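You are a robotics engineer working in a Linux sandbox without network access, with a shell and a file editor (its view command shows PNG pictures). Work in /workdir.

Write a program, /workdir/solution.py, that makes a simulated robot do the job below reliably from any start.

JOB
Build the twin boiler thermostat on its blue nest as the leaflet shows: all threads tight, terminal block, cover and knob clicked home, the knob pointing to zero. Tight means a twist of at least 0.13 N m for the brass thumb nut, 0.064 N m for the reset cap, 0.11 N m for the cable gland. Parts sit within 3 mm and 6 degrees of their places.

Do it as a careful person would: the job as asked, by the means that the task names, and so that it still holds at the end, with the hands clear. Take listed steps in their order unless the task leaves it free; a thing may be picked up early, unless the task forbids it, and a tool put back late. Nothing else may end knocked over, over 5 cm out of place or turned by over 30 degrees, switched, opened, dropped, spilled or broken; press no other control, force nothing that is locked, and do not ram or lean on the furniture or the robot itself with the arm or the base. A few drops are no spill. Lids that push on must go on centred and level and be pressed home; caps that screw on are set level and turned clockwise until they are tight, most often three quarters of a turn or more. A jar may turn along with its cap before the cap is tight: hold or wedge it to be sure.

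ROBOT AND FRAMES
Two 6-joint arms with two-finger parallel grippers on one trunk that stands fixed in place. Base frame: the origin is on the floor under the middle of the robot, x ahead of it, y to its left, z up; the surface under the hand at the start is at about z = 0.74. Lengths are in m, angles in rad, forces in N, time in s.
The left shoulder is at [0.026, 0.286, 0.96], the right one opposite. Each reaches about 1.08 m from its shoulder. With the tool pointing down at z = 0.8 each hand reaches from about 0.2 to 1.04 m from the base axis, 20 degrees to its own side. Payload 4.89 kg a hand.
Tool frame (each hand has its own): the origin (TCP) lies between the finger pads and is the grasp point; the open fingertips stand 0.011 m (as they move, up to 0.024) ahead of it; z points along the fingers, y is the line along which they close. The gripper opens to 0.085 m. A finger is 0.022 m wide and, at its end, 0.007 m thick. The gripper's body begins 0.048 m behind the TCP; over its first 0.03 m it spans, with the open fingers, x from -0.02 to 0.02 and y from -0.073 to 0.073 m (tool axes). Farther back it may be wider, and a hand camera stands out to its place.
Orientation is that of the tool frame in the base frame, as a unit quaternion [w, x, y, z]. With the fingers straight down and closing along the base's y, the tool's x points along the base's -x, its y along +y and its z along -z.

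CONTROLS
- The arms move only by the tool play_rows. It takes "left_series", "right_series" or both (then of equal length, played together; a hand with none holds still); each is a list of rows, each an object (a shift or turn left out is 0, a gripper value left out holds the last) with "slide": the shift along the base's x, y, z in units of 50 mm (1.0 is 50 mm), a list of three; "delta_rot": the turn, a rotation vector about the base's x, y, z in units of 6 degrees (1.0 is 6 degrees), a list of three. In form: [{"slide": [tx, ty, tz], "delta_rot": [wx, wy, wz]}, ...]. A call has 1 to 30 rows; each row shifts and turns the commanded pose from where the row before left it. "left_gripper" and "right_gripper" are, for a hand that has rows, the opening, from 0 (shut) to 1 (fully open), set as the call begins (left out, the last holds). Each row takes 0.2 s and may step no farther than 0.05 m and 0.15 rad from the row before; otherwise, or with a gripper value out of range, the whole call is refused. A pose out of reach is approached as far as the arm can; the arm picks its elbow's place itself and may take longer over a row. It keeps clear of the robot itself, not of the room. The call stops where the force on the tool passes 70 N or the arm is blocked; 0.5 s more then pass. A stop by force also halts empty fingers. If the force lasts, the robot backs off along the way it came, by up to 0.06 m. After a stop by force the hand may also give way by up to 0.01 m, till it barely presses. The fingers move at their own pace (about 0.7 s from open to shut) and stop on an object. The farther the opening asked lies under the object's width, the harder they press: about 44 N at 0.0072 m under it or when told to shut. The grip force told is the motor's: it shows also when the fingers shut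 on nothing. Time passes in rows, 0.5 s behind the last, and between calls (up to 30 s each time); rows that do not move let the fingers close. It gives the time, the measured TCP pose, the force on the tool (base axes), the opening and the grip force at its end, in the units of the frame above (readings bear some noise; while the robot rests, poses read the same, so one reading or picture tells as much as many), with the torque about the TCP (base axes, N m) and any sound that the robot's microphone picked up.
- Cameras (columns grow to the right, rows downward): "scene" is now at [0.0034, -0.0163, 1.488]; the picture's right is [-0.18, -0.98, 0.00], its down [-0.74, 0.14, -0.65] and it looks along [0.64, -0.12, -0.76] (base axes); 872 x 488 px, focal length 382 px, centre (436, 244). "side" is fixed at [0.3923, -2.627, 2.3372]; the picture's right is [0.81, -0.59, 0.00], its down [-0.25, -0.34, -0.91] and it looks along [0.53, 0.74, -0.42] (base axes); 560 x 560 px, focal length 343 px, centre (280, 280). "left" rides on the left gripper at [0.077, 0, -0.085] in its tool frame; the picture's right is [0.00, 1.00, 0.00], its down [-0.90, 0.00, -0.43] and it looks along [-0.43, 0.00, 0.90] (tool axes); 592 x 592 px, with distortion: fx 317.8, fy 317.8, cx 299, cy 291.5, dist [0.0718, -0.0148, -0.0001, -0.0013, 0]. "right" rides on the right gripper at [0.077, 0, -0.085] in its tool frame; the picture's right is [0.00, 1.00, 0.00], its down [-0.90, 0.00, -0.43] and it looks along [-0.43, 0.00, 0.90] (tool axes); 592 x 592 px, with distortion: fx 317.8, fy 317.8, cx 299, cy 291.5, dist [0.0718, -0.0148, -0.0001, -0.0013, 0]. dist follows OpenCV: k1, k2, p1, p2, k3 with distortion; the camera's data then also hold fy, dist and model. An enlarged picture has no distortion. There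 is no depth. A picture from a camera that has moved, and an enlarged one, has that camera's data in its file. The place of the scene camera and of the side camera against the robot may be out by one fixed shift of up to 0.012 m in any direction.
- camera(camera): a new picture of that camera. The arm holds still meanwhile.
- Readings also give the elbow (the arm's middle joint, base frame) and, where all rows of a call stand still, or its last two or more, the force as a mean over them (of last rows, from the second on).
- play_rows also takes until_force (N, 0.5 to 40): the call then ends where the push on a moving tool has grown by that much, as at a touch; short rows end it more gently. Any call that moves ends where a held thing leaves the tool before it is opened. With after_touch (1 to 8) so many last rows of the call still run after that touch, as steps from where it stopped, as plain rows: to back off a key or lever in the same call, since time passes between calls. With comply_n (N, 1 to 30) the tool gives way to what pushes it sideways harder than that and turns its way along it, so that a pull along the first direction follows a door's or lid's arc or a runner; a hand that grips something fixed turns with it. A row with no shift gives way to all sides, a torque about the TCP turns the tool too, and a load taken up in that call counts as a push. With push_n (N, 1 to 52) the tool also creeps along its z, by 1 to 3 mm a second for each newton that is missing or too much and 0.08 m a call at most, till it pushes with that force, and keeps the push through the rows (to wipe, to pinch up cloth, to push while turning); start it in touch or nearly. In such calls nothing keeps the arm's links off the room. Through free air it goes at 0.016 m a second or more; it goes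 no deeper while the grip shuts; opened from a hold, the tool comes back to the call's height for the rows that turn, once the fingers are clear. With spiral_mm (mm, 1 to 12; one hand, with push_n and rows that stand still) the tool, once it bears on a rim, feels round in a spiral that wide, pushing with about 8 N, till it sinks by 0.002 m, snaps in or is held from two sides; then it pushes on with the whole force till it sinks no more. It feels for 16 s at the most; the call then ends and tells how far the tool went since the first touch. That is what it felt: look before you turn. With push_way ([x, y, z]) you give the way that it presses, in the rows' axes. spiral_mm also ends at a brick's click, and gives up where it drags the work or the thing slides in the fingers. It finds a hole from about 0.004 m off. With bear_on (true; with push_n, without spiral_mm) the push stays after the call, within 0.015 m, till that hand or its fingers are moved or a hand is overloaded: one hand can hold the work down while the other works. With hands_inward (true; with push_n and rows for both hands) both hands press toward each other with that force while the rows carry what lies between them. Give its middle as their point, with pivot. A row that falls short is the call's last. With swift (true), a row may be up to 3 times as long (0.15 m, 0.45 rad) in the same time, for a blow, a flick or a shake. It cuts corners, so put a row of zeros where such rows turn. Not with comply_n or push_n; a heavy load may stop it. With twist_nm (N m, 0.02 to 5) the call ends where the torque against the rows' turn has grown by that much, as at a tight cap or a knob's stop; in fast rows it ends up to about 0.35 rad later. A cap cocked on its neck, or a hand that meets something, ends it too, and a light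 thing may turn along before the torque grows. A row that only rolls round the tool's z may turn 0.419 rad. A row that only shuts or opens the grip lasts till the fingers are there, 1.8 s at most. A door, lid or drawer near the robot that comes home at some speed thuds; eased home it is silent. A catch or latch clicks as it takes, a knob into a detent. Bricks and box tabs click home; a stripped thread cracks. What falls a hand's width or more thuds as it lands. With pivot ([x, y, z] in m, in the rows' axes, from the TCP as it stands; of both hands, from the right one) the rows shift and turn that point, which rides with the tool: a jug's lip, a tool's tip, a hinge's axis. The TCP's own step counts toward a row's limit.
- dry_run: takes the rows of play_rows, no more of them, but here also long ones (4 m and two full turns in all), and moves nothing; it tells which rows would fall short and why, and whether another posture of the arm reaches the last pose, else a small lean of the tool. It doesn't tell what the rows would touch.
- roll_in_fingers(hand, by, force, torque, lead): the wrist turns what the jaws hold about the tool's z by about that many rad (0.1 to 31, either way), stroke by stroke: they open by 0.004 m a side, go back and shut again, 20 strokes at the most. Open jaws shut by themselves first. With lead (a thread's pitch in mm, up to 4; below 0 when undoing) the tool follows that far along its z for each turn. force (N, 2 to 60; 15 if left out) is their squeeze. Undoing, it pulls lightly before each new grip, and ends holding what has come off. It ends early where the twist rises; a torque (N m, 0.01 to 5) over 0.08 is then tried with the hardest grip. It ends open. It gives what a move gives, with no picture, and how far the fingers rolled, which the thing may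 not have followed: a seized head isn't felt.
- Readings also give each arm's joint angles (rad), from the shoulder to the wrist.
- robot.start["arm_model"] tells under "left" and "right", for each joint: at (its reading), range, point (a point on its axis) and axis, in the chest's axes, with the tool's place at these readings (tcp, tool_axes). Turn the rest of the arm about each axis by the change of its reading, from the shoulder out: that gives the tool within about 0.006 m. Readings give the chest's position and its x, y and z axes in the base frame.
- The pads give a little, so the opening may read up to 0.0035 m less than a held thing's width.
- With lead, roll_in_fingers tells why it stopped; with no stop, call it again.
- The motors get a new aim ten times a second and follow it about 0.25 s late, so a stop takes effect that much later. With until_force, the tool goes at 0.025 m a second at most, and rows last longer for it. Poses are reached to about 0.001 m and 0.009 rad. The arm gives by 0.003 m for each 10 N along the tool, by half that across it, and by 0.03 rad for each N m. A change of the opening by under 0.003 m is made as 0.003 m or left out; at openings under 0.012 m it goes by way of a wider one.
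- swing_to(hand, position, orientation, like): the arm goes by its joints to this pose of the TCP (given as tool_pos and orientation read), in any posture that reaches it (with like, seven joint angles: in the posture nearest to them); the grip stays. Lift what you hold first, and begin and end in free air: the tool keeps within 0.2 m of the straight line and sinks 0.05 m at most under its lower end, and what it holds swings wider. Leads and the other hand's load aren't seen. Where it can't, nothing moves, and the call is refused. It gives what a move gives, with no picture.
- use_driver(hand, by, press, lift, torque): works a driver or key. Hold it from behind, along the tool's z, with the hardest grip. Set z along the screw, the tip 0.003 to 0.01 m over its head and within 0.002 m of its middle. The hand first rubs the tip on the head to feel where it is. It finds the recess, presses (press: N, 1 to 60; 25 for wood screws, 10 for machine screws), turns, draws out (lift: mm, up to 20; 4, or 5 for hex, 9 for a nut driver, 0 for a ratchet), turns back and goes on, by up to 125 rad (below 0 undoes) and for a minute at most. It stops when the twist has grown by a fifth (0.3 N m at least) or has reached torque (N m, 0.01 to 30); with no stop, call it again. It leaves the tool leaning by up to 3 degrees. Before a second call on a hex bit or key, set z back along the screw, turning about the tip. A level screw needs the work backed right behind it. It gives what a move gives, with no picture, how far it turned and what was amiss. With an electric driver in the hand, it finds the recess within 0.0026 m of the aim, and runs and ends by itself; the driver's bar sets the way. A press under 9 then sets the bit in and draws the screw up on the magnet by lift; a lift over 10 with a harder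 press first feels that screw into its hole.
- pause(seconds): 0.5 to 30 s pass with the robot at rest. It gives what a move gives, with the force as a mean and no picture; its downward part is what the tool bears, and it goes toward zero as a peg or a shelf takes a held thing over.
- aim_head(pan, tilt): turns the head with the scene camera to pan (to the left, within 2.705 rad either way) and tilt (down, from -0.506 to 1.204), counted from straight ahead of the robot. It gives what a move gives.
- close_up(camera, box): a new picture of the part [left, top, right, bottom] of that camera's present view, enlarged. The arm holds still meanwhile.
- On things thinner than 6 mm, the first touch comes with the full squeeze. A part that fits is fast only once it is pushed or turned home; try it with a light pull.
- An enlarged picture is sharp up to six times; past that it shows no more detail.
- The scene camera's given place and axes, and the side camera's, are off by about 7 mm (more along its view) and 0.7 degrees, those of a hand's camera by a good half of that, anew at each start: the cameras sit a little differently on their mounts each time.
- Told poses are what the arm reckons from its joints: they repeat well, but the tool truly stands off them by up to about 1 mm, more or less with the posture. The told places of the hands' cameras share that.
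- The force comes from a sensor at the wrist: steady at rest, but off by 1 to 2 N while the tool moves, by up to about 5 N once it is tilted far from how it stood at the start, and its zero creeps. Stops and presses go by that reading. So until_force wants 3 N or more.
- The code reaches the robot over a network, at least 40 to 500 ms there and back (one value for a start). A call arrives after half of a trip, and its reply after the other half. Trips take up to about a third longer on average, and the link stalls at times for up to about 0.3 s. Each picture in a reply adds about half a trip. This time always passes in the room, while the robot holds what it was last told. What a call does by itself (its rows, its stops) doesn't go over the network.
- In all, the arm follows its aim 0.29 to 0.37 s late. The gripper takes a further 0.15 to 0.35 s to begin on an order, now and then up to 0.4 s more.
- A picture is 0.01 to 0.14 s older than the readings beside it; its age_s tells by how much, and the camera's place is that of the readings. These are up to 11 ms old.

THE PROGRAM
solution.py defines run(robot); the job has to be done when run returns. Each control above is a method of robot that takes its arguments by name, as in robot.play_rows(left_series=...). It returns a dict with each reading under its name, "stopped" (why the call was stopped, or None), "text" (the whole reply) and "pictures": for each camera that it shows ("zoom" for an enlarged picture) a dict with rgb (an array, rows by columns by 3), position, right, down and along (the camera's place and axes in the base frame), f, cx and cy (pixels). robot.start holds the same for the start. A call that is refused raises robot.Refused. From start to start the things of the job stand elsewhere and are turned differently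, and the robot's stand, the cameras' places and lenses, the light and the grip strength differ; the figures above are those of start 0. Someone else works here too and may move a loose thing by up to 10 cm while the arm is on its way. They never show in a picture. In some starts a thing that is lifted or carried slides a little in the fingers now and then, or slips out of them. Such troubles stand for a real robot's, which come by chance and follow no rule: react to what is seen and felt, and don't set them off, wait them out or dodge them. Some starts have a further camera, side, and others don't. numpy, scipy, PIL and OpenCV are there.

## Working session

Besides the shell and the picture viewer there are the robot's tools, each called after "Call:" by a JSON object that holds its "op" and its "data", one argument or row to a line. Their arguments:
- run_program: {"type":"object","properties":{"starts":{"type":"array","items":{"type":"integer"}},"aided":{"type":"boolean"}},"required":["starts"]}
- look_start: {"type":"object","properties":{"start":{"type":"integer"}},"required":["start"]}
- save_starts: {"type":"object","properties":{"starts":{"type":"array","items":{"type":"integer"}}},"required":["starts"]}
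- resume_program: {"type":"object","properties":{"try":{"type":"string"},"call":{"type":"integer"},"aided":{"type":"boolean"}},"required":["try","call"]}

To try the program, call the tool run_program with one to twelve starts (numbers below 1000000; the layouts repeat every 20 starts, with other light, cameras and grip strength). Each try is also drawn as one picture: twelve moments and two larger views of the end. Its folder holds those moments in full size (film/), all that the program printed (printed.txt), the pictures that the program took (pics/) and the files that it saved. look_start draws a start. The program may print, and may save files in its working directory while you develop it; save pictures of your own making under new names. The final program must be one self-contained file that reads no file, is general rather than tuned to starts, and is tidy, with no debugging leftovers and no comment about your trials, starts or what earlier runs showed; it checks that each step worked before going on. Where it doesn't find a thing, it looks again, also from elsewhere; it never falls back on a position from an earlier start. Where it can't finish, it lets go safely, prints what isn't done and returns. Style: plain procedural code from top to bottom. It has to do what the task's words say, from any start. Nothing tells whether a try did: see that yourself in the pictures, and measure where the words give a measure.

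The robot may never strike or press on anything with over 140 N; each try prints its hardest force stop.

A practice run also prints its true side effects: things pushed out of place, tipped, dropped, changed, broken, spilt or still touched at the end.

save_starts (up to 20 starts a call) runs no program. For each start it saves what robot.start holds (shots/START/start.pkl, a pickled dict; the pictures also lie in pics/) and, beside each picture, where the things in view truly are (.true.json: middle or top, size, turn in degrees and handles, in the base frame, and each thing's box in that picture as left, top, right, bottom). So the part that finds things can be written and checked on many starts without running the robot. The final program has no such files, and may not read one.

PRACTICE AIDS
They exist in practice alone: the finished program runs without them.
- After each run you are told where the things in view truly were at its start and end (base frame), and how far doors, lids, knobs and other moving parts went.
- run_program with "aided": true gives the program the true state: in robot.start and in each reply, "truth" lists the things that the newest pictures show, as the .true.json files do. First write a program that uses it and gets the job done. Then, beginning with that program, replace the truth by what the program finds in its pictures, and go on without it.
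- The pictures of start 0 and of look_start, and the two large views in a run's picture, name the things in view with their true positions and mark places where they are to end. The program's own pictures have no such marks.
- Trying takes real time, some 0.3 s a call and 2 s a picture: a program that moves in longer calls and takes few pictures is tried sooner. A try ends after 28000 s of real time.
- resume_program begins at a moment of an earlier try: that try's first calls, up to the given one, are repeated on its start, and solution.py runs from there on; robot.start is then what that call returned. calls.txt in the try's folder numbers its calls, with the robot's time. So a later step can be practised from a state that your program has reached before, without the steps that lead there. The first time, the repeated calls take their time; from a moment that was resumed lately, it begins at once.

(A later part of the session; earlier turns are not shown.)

```bash
cd /workdir; cat src/25_kinds.py src/30_edges.py
```

```text
# ---------------------------------------------------------------- what is known about each kind of part


def tilted(degrees):
    """The direction, in a round part's frame, that points up when it leans by so much."""
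    return np.sin(np.radians(degrees)), 0, np.cos(np.radians(degrees))


def pinch(width, x0, x1, z0, z1, aims=(0,), place=np.eye(4), makeshift=False):
    """Two faces that the pads can press on, across the y of place; aims are places along its x.
    A makeshift one only serves to get a part out of an awkward place."""
    x, z = np.meshgrid(np.linspace(x0, x1, int((x1 - x0) / 2) + 1), np.linspace(z0, z1, int(z1 - z0) + 2))
    return SimpleNamespace(width=width, patch=np.column_stack([x.ravel(), 0 * x.ravel(), z.ravel()]), aims=aims, place=place,
                           makeshift=makeshift)


def kind_of(name, model, turns, mark, pinches, rests=((0, 0, 1),), lean=0.0, flips=(), stands=((0, 0, 1),), holders=()):
    """turns: in how many ways it is the same about its z. mark: colour, size and places of what gives it away in a picture.
    rests, lean: how it is likely to lie. flips: turns that look much alike. stands, holders: where it can be put down."""
    colour, size, *points = mark
    return SimpleNamespace(name=name, model=model, round=turns == ROUND, mark=(colour, size * MM, np.array(points) * MM),
                           turns=np.array([at(yaw=2 * np.pi * i / turns) for i in range(turns)]), pinches=pinches, grasps=None,
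                           rests=unit(rests), lean=lean, flips=np.radians([(0, 0, 0), *flips]), stands=stands, holders=holders)


ROUND, END_FOR_END = 24, [(0, 0, 180)]
ACROSS, UPRIGHT_OR_SIDE = at(yaw=np.pi / 2), [(0, 0, 1), (1, 0, 0)]
OVER_THE_RIM = [frame(turn([side * np.pi / 2, 0, 0]), (0, 0, 35.6 * MM)) for side in (-1, 1)]
KINDS = {kind.name: kind for kind in (
    kind_of('terminal', TERMINAL, 2, ('blue', 14, (0, 0, 8)), [pinch(40, -7, 7, 1, 14.6), pinch(16, -19, 19, 1, 14.6, place=ACROSS)],
            stands=UPRIGHT_OR_SIDE),
    kind_of('cap', CAP, ROUND, ('red', 16, (0, 0, 8)), [pinch(20.8, 0, 0, 0, 15)], stands=UPRIGHT_OR_SIDE),
    kind_of('blade', BLADE, 2, ('copper', 14, (0, 0, 3)), [pinch(17, -22, 22, 0, 8.2, (0, -12, 12)), pinch(44, -8, 8, 0, 8.2, place=ACROSS)],
            stands=[(0, 0, 1), (0, 1, 0)]),
    kind_of('pin', PIN, ROUND, ('red', 9, (0, 0, 16)), [pinch(11.6, 0, 0, 13.1, 20.8)], stands=[tilted(76)],
            holders=[('pin cups', at(0, y, 11.9)) for y in (-25, 25)]),
    kind_of('spring', SPRING, ROUND, ('green', 8, (0, 0, 7)), [pinch(9.6, 0, 0, 0, 13.3)],
            holders=[('spring pegs', at(x, 0, 2.8)) for x in (-25, 25)]),
    kind_of('nut', NUT, ROUND, ('brass', 14, (0, 0, 5)), [pinch(19.7, 0, 0, 1.5, 10.2)], stands=UPRIGHT_OR_SIDE),
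    kind_of('chassis', CHASSIS, 1, ('brass', 5, (48, 0, 60)),
            [pinch(42.2, -20, -4, 4, 19.5, [-12]), pinch(7.7, 0, 0, 25, 54, place=at(48) @ ACROSS, makeshift=True)],
            lean=0.3, flips=END_FOR_END),
    kind_of('bridge', BRIDGE, 1, ('red', 6, (24, 0, 19)),
            [pinch(31.2, -40, 40, 0, 8.3, (0, -15, 15, -30, 30)), pinch(5.8, 0, 0, 10, 34, place=at(-24) @ ACROSS, makeshift=True)],
            lean=0.6, flips=END_FOR_END),
    kind_of('cover', COVER, 1, ('grey', 45, (-40, 0, 36), (0, 0, 36), (40, 0, 36)),
            [pinch(58, -88, 88, 0, 71, (0, -30, 30, -55, 55)), *[pinch(71.2, -88, 88, 16, 29, (0, -30, 30), place) for place in OVER_THE_RIM]],
            rests=[(0, 1, 0), (0, -1, 0), (0, 0, 1)], flips=[(0, 0, 180), (180, 0, 0), (0, 180, 0)],
            stands=[(0, 0, 1), (1, 0, 0), (-1, 0, 0), (0, 1, 0), (0, -1, 0)]),
    kind_of('deck', DECK, 1, ('cream', 25, (0, 0, 7)), [pinch(48, -22, 22, 0, 10, (0, -10, 10)), pinch(44, -24, 24, 0, 10, (0, -10, 10), ACROSS)],
            lean=0.4, flips=END_FOR_END, stands=[(0, 0, 1), (0, 1, 0)]),
    kind_of('sensor', SENSOR, ROUND, ('copper', 5, (0, 0, 10), (0, 0, 21), (0, 0, 32)),
            [pinch(36, 0, 0, 66.5, 72.6), pinch(6.5, 0, 0, 18, 39, makeshift=True)],
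            rests=[tilted(77)], lean=1.5, stands=[tilted(76.5)], holders=[('rack', at(x, 0, 5.5)) for x in (-35, 35)]),
    kind_of('gland', GLAND, ROUND, ('white', 18, (0, 0, 17)), [pinch(22.8, 0, 0, 14, 24.3)], rests=[tilted(91)], lean=0.7,
            flips=[(0, 0, 20), (0, 0, 40)], stands=[tilted(91), (0, 0, 1)], holders=[('gland ring', at(0, 0, 4.7))]),
    kind_of('knob', KNOB, 1, ('dark', 22, (0, 0, 10)), [pinch(28.3, 0, 0, 0, 20.5, place=at(yaw=yaw)) for yaw in (0, -0.6, 0.6)],
            stands=[(0, 0, 1), (1, 0, 0), (-1, 0, 0)]),
    kind_of('bezel', BEZEL, ROUND, (None, 10, (0, 0, 4)), [pinch(44, 0, 0, 0, 7.2)]))}

# The leaflet's steps: the kind of part and its seat in the frame of the chassis, which lies on the nest's towers.
ON_NEST = at(0, 0, 72)
STEPS = [('chassis', at()),
         *[('sensor', at(x, 0, -59.5)) for x in SWITCHES],
         *[('deck', at(x, 0, 19.5)) for x in SWITCHES],
         *[('pin', at(x, 0, 17.3)) for x in SWITCHES],
         *[('blade', at(x, 0, 38)) for x in SWITCHES],
         *[('spring', at(x + 16, 0, 39.5)) for x in SWITCHES],
         ('terminal', at(71, 0, 4)),
         ('bridge', at(-12, 0, 54.2)),
         *[('nut', at(x, 0, 56.8)) for x in POSTS],
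         ('cover', at(0, 0, 4)),
         ('gland', at(65, 0, 69.2)),
         ('cap', at(12, 0, 75.2)),
         ('bezel', at(-36, 0, 75.2)),
         ('knob', at(-36, 0, 77.6, np.pi))]

# Threads: turns, pitch (mm) and the twist that counts as tight (N m). Clicks: how high (mm) the part stands before it is pressed.
THREADS = {'nut': (6, 0.8, 0.13), 'gland': (3, 1.2, 0.11), 'cap': (3, 1.0, 0.064)}
CLICKS = {'terminal': 2.6, 'cover': 0.6, 'knob': 2.8}
# ---------------------------------------------------------------- fitting models to the edges in pictures


def make_view(picture, camera):
    told = frame(np.column_stack([picture['right'], picture['down'], picture['along']]), picture['position'])
    return SimpleNamespace(rgb=picture['rgb'], f=picture['f'], centre=np.array([picture['cx'], picture['cy']]) - 0.5,
                           told=told, camera=camera, blockers=[], cache={}, whole=None)


def eye_pose(view):
    return view.told @ MOUNT_ERROR[view.camera]


def pixels(view, local):
    """Pixel places of points given in the camera's frame."""
    return view.centre + view.f * local[..., :2] / np.maximum(local[..., 2:], 1e-3)


def inside(view, uv, margin=2.0):
    return np.all((uv > margin) & (uv < np.array(view.rgb.shape[1::-1]) - 1 - margin), axis=-1)


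def lookup(image, uv):
    return cv2.remap(image, np.ascontiguousarray(uv, np.float32), None, cv2.INTER_LINEAR,
                     borderMode=cv2.BORDER_REPLICATE)


def gradients(rgb, blur):
    """Per pixel, the colour change as a structure tensor (xx - yy, 2 xy, xx + yy), in grey levels per edge."""
    soft, mean = cv2.GaussianBlur(rgb.astype(np.float32), (0, 0), blur), np.full(3, 1 / 3, np.float32)
    gain = float(np.hypot(blur, 1.0) * 2.5 / 8) ** 2 * 110 / (soft @ mean + 30)
    gx, gy = (cv2.Sobel(soft, cv2.CV_32F, i, 1 - i) for i in (1, 0))
    xx, yy, xy = (a * b @ mean * gain for a, b in ((gx, gx), (gy, gy), (gx, gy)))
    return cv2.merge([xx - yy, 2 * xy, xx + yy])


def gradients_at(view, blur, uv):
    """The gradients at these pixel places, worked out on the piece of the picture that holds them."""
    left, top = np.maximum(uv.min(axis=(0, 1)) - 3 * blur - 2, 0).astype(int)
    right, bottom = (uv.max(axis=(0, 1)) + 3 * blur + 4).astype(int)
    return lookup(gradients(view.rgb[top:bottom, left:right], blur), uv - (left, top))


def screened(view, model, pose, points, others):
    """Which of the model's points are hidden by itself, by the gripper or by the other things."""
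    eye, world, result = eye_pose(view)[:3, 3], apply(pose, points), np.zeros(len(points), bool)
    middle = apply(pose, model.middle) - eye
    for other, place in [(model, pose), *view.blockers, *others]:
        centre = place[:3, :3] @ other.middle + place[:3, 3] - eye
        apart = centre - middle * min(max(centre @ middle / (middle @ middle), 0), 1)
        if apart @ apart < (other.radius + model.radius) ** 2 and not result.all():
            back = inverse(place)
            result[~result] = hidden(other, apply(back, world[~result]), apply(back, eye))
    return result


def unblocked(view, model, pose, points, others):
    """Which of the model's points lie in the picture and are hidden by nothing."""
    seen = inside(view, pixels(view, apply(inverse(eye_pose(view)) @ pose, points)))
    seen[seen] = ~screened(view, model, pose, points[seen], others)
    return seen


def facing_edges(model, eye):
    """The edge samples that are an outline or a sharp crease as seen from the eye (in the model's frame)."""
    front = np.einsum('nkj,nj->nk', model.faces, eye - model.points) > 0
    return np.flatnonzero((front[:, 0] != front[:, 1]) | (model.sharp & front[:, 0]))


def edge_normals(view, local, points, tangents):
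    uv = pixels(view, apply(local, points))
    along = (pixels(view, apply(local, points + 0.1 * MM * tangents)) - uv) / (0.1 * MM)
    return uv, unit(along[:, ::-1] * [1, -1]), np.linalg.norm(along, axis=1)


def match_edges(view, model, pose, reach, others=()):
    """For each visible edge sample, the picture's edges that lie within reach across it."""
    local = inverse(eye_pose(view)) @ pose
    chosen = facing_edges(model, inverse(local)[:3, 3])
    full = model.weights[chosen].sum()
    chosen = chosen[unblocked(view, model, pose, model.points[chosen], others)]
    if len(chosen) < 8:
        return None
    points = model.points[chosen]
    uv, normals, stretch = edge_normals(view, local, points, model.tangents[chosen])
    scale = view.f / apply(local, model.middle)[2]
    step = max(reach * scale / 12, 0.4)
    offsets = np.arange(-13, 14) * step
    tensor = gradients_at(view, 0.8 if step < 0.9 else 1.5 if step < 2 else 3.0, uv[:, None] + offsets[None, :, None] * normals[:, None])
    across = tensor[..., 0] * (normals[:, :1] ** 2 - normals[:, 1:] ** 2) + tensor[..., 1] * 2 * normals[:, :1] * normals[:, 1:]
    profile = np.sqrt(np.maximum(1.8 * across - 0.8 * tensor[..., 2], 0))
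    before, middle, after = profile[:, :-2], profile[:, 1:-1], profile[:, 2:]
    peaks = np.where((middle >= before) & (middle > after), middle, 0)
    places = offsets[1:-1] + step * np.clip(0.5 * (after - before) / np.maximum(2 * middle - before - after, 1e-6), -0.5, 0.5)
    best = np.argsort(-peaks, axis=1)[:, :4]
    peaks = np.take_along_axis(peaks, best, axis=1)
    return SimpleNamespace(
        view=view, chosen=chosen, full=full, points=points, normals=normals, scale=scale,
        targets=np.sum(uv * normals, axis=1)[:, None] + np.take_along_axis(places, best, axis=1),
        strength=peaks ** 2 / (peaks ** 2 + 12.0 ** 2) * (0.5 + 0.5 * peaks / (peaks[:, :1] + 1e-6)),
        weights=model.weights[chosen] * np.minimum(stretch / scale, 1))


def across_edges(match, local):
    return np.sum(pixels(match.view, apply(local, match.points)) * match.normals, axis=1)


def assign(match, now, width):
    """Soft assignment of samples to picture edges: the pull on each (m) and how far it is to be trusted."""
    off = (match.targets - now[:, None]) / match.scale
    liking = match.strength * np.exp(-0.5 * (off / max(width, 0.8 / match.scale)) ** 2)
    total = liking.sum(axis=1)
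    return (liking * off).sum(axis=1) / (total + 1e-9), match.weights * total / (total + 0.25), liking.max(axis=1)


def solve(matches, locate, x, spread, width):
    """Gauss-Newton on x, where locate(x, match) is the model's pose in that match's camera and x is about zero +- spread."""
    now = [across_edges(m, locate(x, m)) for m in matches]
    slopes = [np.column_stack([across_edges(m, locate(x + 1e-5 * e, m)) - base for e in np.eye(len(x))]) / (1e-5 * m.scale)
              for m, base in zip(matches, now)]
    change = np.zeros(len(x))
    for share in (1.0, 0.8, 0.65, 0.5, 0.5):
        lhs, rhs = np.diag(1 / spread ** 2), -(x + change) / spread ** 2
        for match, base, slope in zip(matches, now, slopes):
            pull, trust, _ = assign(match, base + slope @ change * match.scale, width * share)
            trust = trust * min(0.25, 40 / match.weights.sum()) / max(0.25 * MM, width * share, 1 / match.scale) ** 2
            lhs += slope.T @ (slope * trust[:, None])
            rhs += slope.T @ (pull * trust)
        change += np.linalg.solve(lhs, rhs)
    return x + change


def edge_score(matches, locate, width=0.4 * MM):
    """The share of the visible edges that the pictures bear out."""
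    found = sum(m.weights @ assign(m, across_edges(m, locate(m)), width)[2] for m in matches)
    return found / max(sum(m.weights.sum() for m in matches), 0.3 * matches[0].full)


def fit_group(things, pivot, views, reach, spread, others=()):
    """The motion that brings rigidly joined things onto the pictures' edges, and how well they then agree.
    spread holds the doubt in their given poses, along and about the pivot's axes."""
    spread, x, tails = np.asarray(spread, float), np.zeros(6), [inverse(pivot) @ pose for _, pose in things]

    def locate(values, match):
        return match.head @ twist(values) @ match.tail

    while True:
        moved, matches = [(model, pivot @ twist(x) @ tail) for (model, _), tail in zip(things, tails)], []
        for view, (i, (model, pose)) in product(views, enumerate(moved)):
            match = match_edges(view, model, pose, reach, [*others, *moved[:i], *moved[i + 1:]])
            if match:
                match.head, match.tail = inverse(eye_pose(view)) @ pivot, tails[i]
                matches.append(match)
        if not matches:
            return np.eye(4), 0.0
        x = solve(matches, locate, x, spread, reach / 2.2)
        if reach < 0.8 * MM:
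            return pivot @ twist(x) @ inverse(pivot), edge_score(matches, lambda m: locate(x, m))
        reach /= 2


def fit_pose(model, pose, views, reach, spread, others=()):
    """A pose refined on the pictures' edges, and how well they bear it out."""
    motion, score = fit_group([(model, pose)], frame(pos=apply(pose, model.middle)), views, reach, spread, others)
    return motion @ pose, score
```

```bash
cd /workdir; cat src/40_arm.py
```

```text
# ---------------------------------------------------------------- the arms

SIDE = {'left': 1, 'right': -1}
UPPER_ARM, FOREARM, WRIST_OFFSET, WRIST_DROP, TOOL_LENGTH = 0.425, 0.392, 0.134, 0.1, 0.242
ARM_RADIUS, FULL_GAP = 0.06, 85.0
DOWN = np.diag([-1.0, 1.0, -1.0])
CAMERA_MOUNT = frame(turn([0, -np.radians(25.5), 0]) @ turn([0, 0, np.pi / 2]), (0.077, 0, -0.085))
MOUNT_ERROR = {'scene': np.eye(4), 'left': np.eye(4), 'right': np.eye(4)}

cell = SimpleNamespace(robot=None, reading={}, sounds=[], doubts=[], table=0.74, nest=None, fixtures={}, walls=[], parts=[],
                       held=None, working='right', looks=0,
                       drift={hand: np.zeros(3) for hand in SIDE}, offset={hand: np.zeros(3) for hand in SIDE})


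def arm_base(hand):
    return np.array([0.06, 0.42 * SIDE[hand], 0.96])


def dot(a, b):
    return np.sum(a * b, axis=-1)


def posture(hand, tools):
    """For a stack of tool poses: joint angles, whether the arm gets there, and balls that cover its forearm and wrist."""
    side, x, z = SIDE[hand], tools[:, :3, 0], tools[:, :3, 2]
    wrist = tools[:, :3, 3] - TOOL_LENGTH * z - arm_base(hand)
    reach = np.hypot(wrist[:, 0], wrist[:, 1])
    pan = np.arctan2(wrist[:, 1], wrist[:, 0]) + side * np.arcsin(np.minimum(WRIST_OFFSET / reach, 1))
    out = np.column_stack([np.cos(pan), np.sin(pan), 0 * pan])
    across = np.cross(UP, out)
    drop = unit(np.cross(z, across))
    knuckle = wrist - WRIST_DROP * drop
    bend = (dot(knuckle, out) ** 2 + knuckle[:, 2] ** 2 - UPPER_ARM ** 2 - FOREARM ** 2) / (2 * UPPER_ARM * FOREARM)
    elbow = np.arccos(np.clip(bend, -1, 1))
    lift = np.arctan2(dot(knuckle, out), knuckle[:, 2]) - np.arctan2(FOREARM * np.sin(elbow), UPPER_ARM + FOREARM * np.cos(elbow))
    pitch, lean = np.arctan2(-drop[:, 2], dot(drop, out)), np.arcsin(np.clip(dot(z, across), -1, 1))
    roll = np.arctan2(dot(np.cross(-drop, x), z), -dot(drop, x))
    able = (bend < 0.975) & (elbow < 2.76) & (reach > 0.25) & (np.abs(roll) < 2.9) & (np.abs(lean) < 1.15) & (np.abs(pitch) < 1.35)
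    forearm = out * np.sin(lift + elbow)[:, None] + UP * np.cos(lift + elbow)[:, None]
    balls = [wrist + k * z for k in (-0.01, 0.04, 0.08)] + [knuckle + k * side * across for k in (0, 0.06, 0.135)] \
        + [knuckle + 0.127 * side * across - k * forearm for k in (0.08, 0.16, 0.24)] + [(wrist + knuckle) / 2]
    return np.column_stack([pan, lift, elbow, pitch, lean, roll]), able, np.stack(balls, axis=1) + arm_base(hand)


def tool_axes(joints):
    """The tool's orientations for a stack of joint angles."""
    angles = np.column_stack([joints[:, 0], joints[:, 3], joints[:, 4], -joints[:, 5]])
    return (Rotation.from_euler('ZYX', angles[:, :3]) * Rotation.from_euler('z', angles[:, 3:])).as_matrix() @ DOWN


def fingertip(gap):
    """How far the fingertips stand ahead of the tool's origin at this opening (mm)."""
    return np.sqrt(57.15 ** 2 - (gap / 2 - 6) ** 2) - 32.95


def gripper_boxes(gap, closed=None):
    """Boxes (x0, x1, y0, y1, z0, z1 in mm) over one half of the gripper, as it closes from gap to closed."""
    closed = gap if closed is None else closed
    inner, outer, tip = closed / 2, gap / 2, max(fingertip(gap), fingertip(closed))
    return np.array([[-11, 11, inner, outer + 7.5, tip - 40, tip],
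                     [-8, 8, inner + 7, outer + 14, tip - 40, tip - 5.5],
                     [-15, 15, max(inner - 2, 0), outer + 23, tip - 54, tip - 36],
                     [-19.5, 19.5, max(inner - 12, 0), min(outer + 38, 74), -60, tip - 44],
                     [-15, 15, 20, min(outer + 54, 75), -60, tip - 56],
                     [-20, 20, 0, 75, -102, -48],
                     [-38, 38, 0, 38, -150, -98],
                     [-58, -35, 0, 22, -120, -82],
                     [30, 66, 0, 12, -140, -100],
                     [64, 99, 0, 17, -122, -84]])


@lru_cache(maxsize=None)
def gripper_shape(gap, count=None):
    return shape(16, *[box(x0, x1, *sorted((s * y0, s * y1)), z0, z1, 'dark')
                       for x0, x1, y0, y1, z0, z1 in gripper_boxes(gap)[:count] for s in (-1, 1)])


def order(name, **arguments):
    """One call to the robot; its readings and sounds are kept."""
    reply = getattr(cell.robot, name)(**arguments)
    cell.reading.update(reply)
    cell.sounds.append(str(reply.get('heard', '')))
    return reply


def tool(hand):
    """The tool's pose, brought in line with the place last told for its camera."""
    w, x, y, z = cell.reading[hand + '_orientation']
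    return frame(Rotation.from_quat([x, y, z, w]).as_matrix(), cell.reading[hand + '_tool_pos'] + cell.drift[hand])


def finger_gap(hand):
    return cell.reading[hand + '_finger_gap'] / MM


def play(hand, poses, gap=None, **options):
    """Take the tool through these poses, one to a row. Tells whether it got to the last."""
    poses = [tool(hand)] + list(poses)
    rows = [{'slide': ((b[:3, 3] - a[:3, 3]) / 0.05).tolist(),
             'delta_rot': (np.degrees(rotvec(b[:3, :3] @ a[:3, :3].T)) / 6).tolist()} for a, b in zip(poses, poses[1:])]
    if gap is not None:
        options[hand + '_gripper'] = float(np.clip(gap / FULL_GAP, 0, 1))
    for first in range(0, len(rows), 30):
        stopped = order('play_rows', **{hand + '_series': rows[first:first + 30]}, **options)['stopped']
        error = inverse(poses[min(first + 30, len(rows))]) @ tool(hand)
        if stopped or np.linalg.norm(error[:3, 3]) > 5 * MM or np.linalg.norm(rotvec(error[:3, :3])) > 0.06:
            return False
    return True


def line(start, goal, step=0.045):
    shift, swing = goal[:3, 3] - start[:3, 3], rotvec(goal[:3, :3] @ start[:3, :3].T)
    count = int(max(np.linalg.norm(shift) / step, np.linalg.norm(swing) / 0.14)) + 1
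    return [frame(turn(swing * k) @ start[:3, :3], start[:3, 3] + shift * k) for k in np.arange(1, count + 1) / count]


def move(hand, goal, step=0.045, gap=None, **options):
    return play(hand, line(tool(hand), goal, step), gap, **options)


def set_gap(hand, gap):
    return play(hand, [tool(hand)], gap)


# ---------------------------------------------------------------- travelling over the bench

GRID, GRID_CORNER, GRID_SIZE = 0.005, np.array([-0.2, -1.4]), np.array([400, 560])
LOWEST_FLIGHT = 0.075


def obstacles(*ignored):
    """Everything known to stand on the bench, as (model, pose) pairs."""
    loose = [(part.kind.model, part.pose) for part in cell.parts
             if part.pose is not None and part is not cell.held and not any(part is other for other in ignored)]
    return list(cell.fixtures.values()) + cell.walls + loose


def grid_index(points):
    index = np.clip(((points[..., :2] - GRID_CORNER) / GRID).astype(int), 0, GRID_SIZE - 1)
    return index[..., 0], index[..., 1]


def widened(heights, width):
    size = 2 * round(width / GRID) + 1
    return cv2.dilate(heights, cv2.getStructuringElement(cv2.MORPH_ELLIPSE, (size, size)))


def skylines(things, margin):
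    """Height maps of these things: one widened by the margin for the hand, one rounded off as well for the arm's balls."""
    heights, radius = np.full(GRID_SIZE, cell.table, np.float32), margin + ARM_RADIUS
    for model, pose in things:
        points = apply(pose, model.cloud)
        np.maximum.at(heights, grid_index(points), points[:, 2])
    rounded = [widened(heights, wide * radius) - low * radius for wide, low in ((0.6, 0), (0.8, 0.2), (0.92, 0.4), (1, 0.6))]
    return widened(heights, margin), np.max(rounded, axis=0)


def hand_points(hand, gap):
    """Points over the gripper and what it holds, in the tool's frame."""
    points = gripper_shape(round(gap)).cloud
    if cell.held is not None and cell.held.hand == hand:
        cloud = cell.held.kind.model.cloud
        points = np.concatenate([points, apply(cell.held.in_hand, cloud[::len(cloud) // 300 + 1])])
    return points


def lift_needed(hand, poses, points, maps, margin, floor):
    """How far each pose has to rise to clear the height maps by the margin and stay above the floor."""
    balls = posture(hand, poses)[2]
    world = points @ poses[:, :3, :3].transpose(0, 2, 1) + poses[:, None, :3, 3]
    for_hand = np.maximum(maps[0][grid_index(world)] + margin, floor) - world[..., 2]
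    for_arm = maps[1][grid_index(balls)] + margin + ARM_RADIUS - balls[..., 2]
    return np.maximum(np.maximum(for_hand.max(axis=1), for_arm.max(axis=1)), 0)


def sweep(hand, start, goal):
    """Poses close together along a straight line, with the wrist's joints turning evenly."""
    first, last = posture(hand, np.array([start, goal]))[0]
    count = int(max(np.linalg.norm(goal[:3, 3] - start[:3, 3]) / 0.012, np.abs(last - first)[[0, 3, 4, 5]].sum() / 0.04)) + 2
    share = np.linspace(0, 1, count)[:, None]
    poses = np.tile(np.eye(4), (count, 1, 1))
    poses[:, :3, :3] = tool_axes(first + share * (last - first))
    poses[:, :3, 3] = start[:3, 3] + share * (goal[:3, 3] - start[:3, 3])
    return poses


def arch(heights):
    """The lowest profile over these heights that has no dip."""
    return np.minimum(np.maximum.accumulate(heights), np.maximum.accumulate(heights[::-1])[::-1])


def in_rows(poses, step):
    """Thin dense poses out to rows that gather speed and slow down again."""
    turns = np.einsum('nij,nij->n', poses[1:, :3, :3], poses[:-1, :3, :3])
    effort = np.maximum(np.linalg.norm(np.diff(poses[:, :3, 3], axis=0), axis=1) / step,
                        np.arccos(np.clip((turns - 1) / 2, -1, 1)) / 0.14)
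    done = np.concatenate([[0], np.cumsum(effort + 1e-9)])
    steps = np.ones(int(done[-1]) + 2)
    steps[[0, -1]] = 0.5
    rows = []
    for place in np.interp(np.cumsum(steps) / steps.sum() * done[-1], done, np.arange(len(poses))):
        index = min(int(place), len(poses) - 2)
        a, b, share = poses[index], poses[index + 1], place - index
        rows.append(frame(turn(share * rotvec(b[:3, :3] @ a[:3, :3].T)) @ a[:3, :3], a[:3, 3] + share * (b[:3, 3] - a[:3, 3])))
    return rows


def route(hand, start, goal, gap):
    """Rows up from start, over everything on the bench, and down to goal; None if there is no way."""
    maps, points = skylines(obstacles(), 0.02), hand_points(hand, gap)
    middle = (start[:3, 3] + goal[:3, 3]) / 2
    nearer = middle - 0.15 * unit((middle - arm_base(hand)) * [1, 1, 0])
    detours = ([], [frame(start[:3, :3], goal[:3, 3])], [frame(goal[:3, :3], start[:3, 3])],
               [frame(start[:3, :3], nearer), frame(goal[:3, :3], nearer)])
    ways = []
    for detour in detours:
        stops = [start, *detour, goal]
        poses = np.concatenate([sweep(hand, a, b) for a, b in zip(stops, stops[1:])])
        poses[:, 2, 3] = arch(poses[:, 2, 3] + lift_needed(hand, poses, points, maps, 0.02, cell.table + LOWEST_FLIGHT))
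        joints, able, _ = posture(hand, poses)
        if (able | (joints[:, 2] > 0.15) & (joints[:, 2] < 2.8) & (np.abs(joints[:, 5]) < 3)).all():
            rows = in_rows(np.concatenate([[start], poses, [goal]]), 0.046)
            ways.append((len(rows) + 60 * poses[:, 2, 3].max(), rows))
            if poses[:, 2, 3].max() < max(start[2, 3], goal[2, 3], cell.table + 0.15) + 0.03:
                break
    return min(ways, key=lambda way: way[0])[1] if ways else None


def park_pose(hand):
    return frame(DOWN, (0.42, 0.62 * SIDE[hand], 1.1))


def travel(hand, goal, gap=None):
    """Bring a hand to goal through free air, with the other hand out of its way. Tells whether it got there."""
    if cell.working not in (None, hand):
        idle, cell.working = cell.working, None
        if not travel(idle, park_pose(idle)) and not travel(idle, park_pose(idle)):
            return False
    cell.working = hand
    rows = route(hand, tool(hand), goal, max(finger_gap(hand), gap or 0))
    return rows is not None and play(hand, rows, gap)


# ---------------------------------------------------------------- taking pictures


def hand_picture(hand, column, row, half):
    """An enlarged picture of the hand camera's view around this pixel."""
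    half = np.clip(half, 49.5, 296)
    column, row = np.clip([column, row], half, 592 - half)
    reply = order('close_up', camera=hand, box=[float(v) for v in (column - half, row - half, column + half, row + half)])
    view = make_view(reply['pictures']['zoom'], hand)
    view.told = shifted(view.told, cell.offset[hand])
    view.tool = view.told @ inverse(CAMERA_MOUNT)
    cell.drift[hand] = cell.drift[hand] + view.tool[:3, 3] - tool(hand)[:3, 3]
    view.blockers = [(gripper_shape(round(finger_gap(hand)), 6), view.tool)]
    if cell.held is not None and cell.held.hand == hand:
        view.blockers.append((cell.held.kind.model, view.tool @ cell.held.in_hand))
    return view


def picture_of(hand, points, margin):
    """An enlarged picture that holds these points and a margin around them."""
    local = apply(inverse(tool(hand) @ CAMERA_MOUNT @ MOUNT_ERROR[hand]), points)
    depth = np.maximum(local[:, 2:], 0.02)
    slopes = np.clip(local[:, :2] / depth, -1, 1)
    uv = (299, 291.5) + 317.8 * slopes * (1 + 0.065 * np.sum(slopes ** 2, axis=1, keepdims=True))
    low, high = (uv - 317.8 * margin / depth).min(axis=0), (uv + 317.8 * margin / depth).max(axis=0)
    return hand_picture(hand, *(low + high) / 2, (high - low).max() / 2)


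def viewpoint(hand, target, distance, heading, slant):
    """The tool pose whose camera sees target from that distance, looking along heading, slant away from straight down."""
    sight = turn([0, 0, heading]) @ [np.sin(slant), 0, -np.cos(slant)]
    right = turn([0, 0, heading]) @ [0, -1, 0]
    axes = np.column_stack([right, np.cross(sight, right), sight]) @ turn([-0.26, 0, 0])
    return frame(axes, target - distance * sight) @ inverse(CAMERA_MOUNT)


def good_viewpoint(hand, target, distance, heading, slant):
    """The first of some viewpoints near the one asked for that the arm gets to without touching anything."""
    changes = [(1, 0, 0, 0), (1, 0, -0.17, 0), (1.15, 0, -0.17, 0), (1, 0.45, -0.1, 0), (1, -0.45, -0.1, 0), (0.88, 0, -0.17, 0),
               (1, 0, -0.17, 0.08), (1, 0.45, -0.1, 0.08), (1, -0.45, -0.1, 0.08), (1.3, 0, -0.3, 0)]
    home = unit((arm_base(hand) - target) * [1, 1, 0])
    poses = np.array([viewpoint(hand, target + nearer * home, distance * scale, heading + swing, slant + tip)
                      for scale, swing, tip, nearer in changes])
    clear = lift_needed(hand, poses, hand_points(hand, FULL_GAP), skylines(obstacles(), 0.02), 0.02, cell.table + LOWEST_FLIGHT) == 0
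    good = np.flatnonzero(posture(hand, poses)[1] & clear)
    return poses[good[0]] if len(good) else None
```

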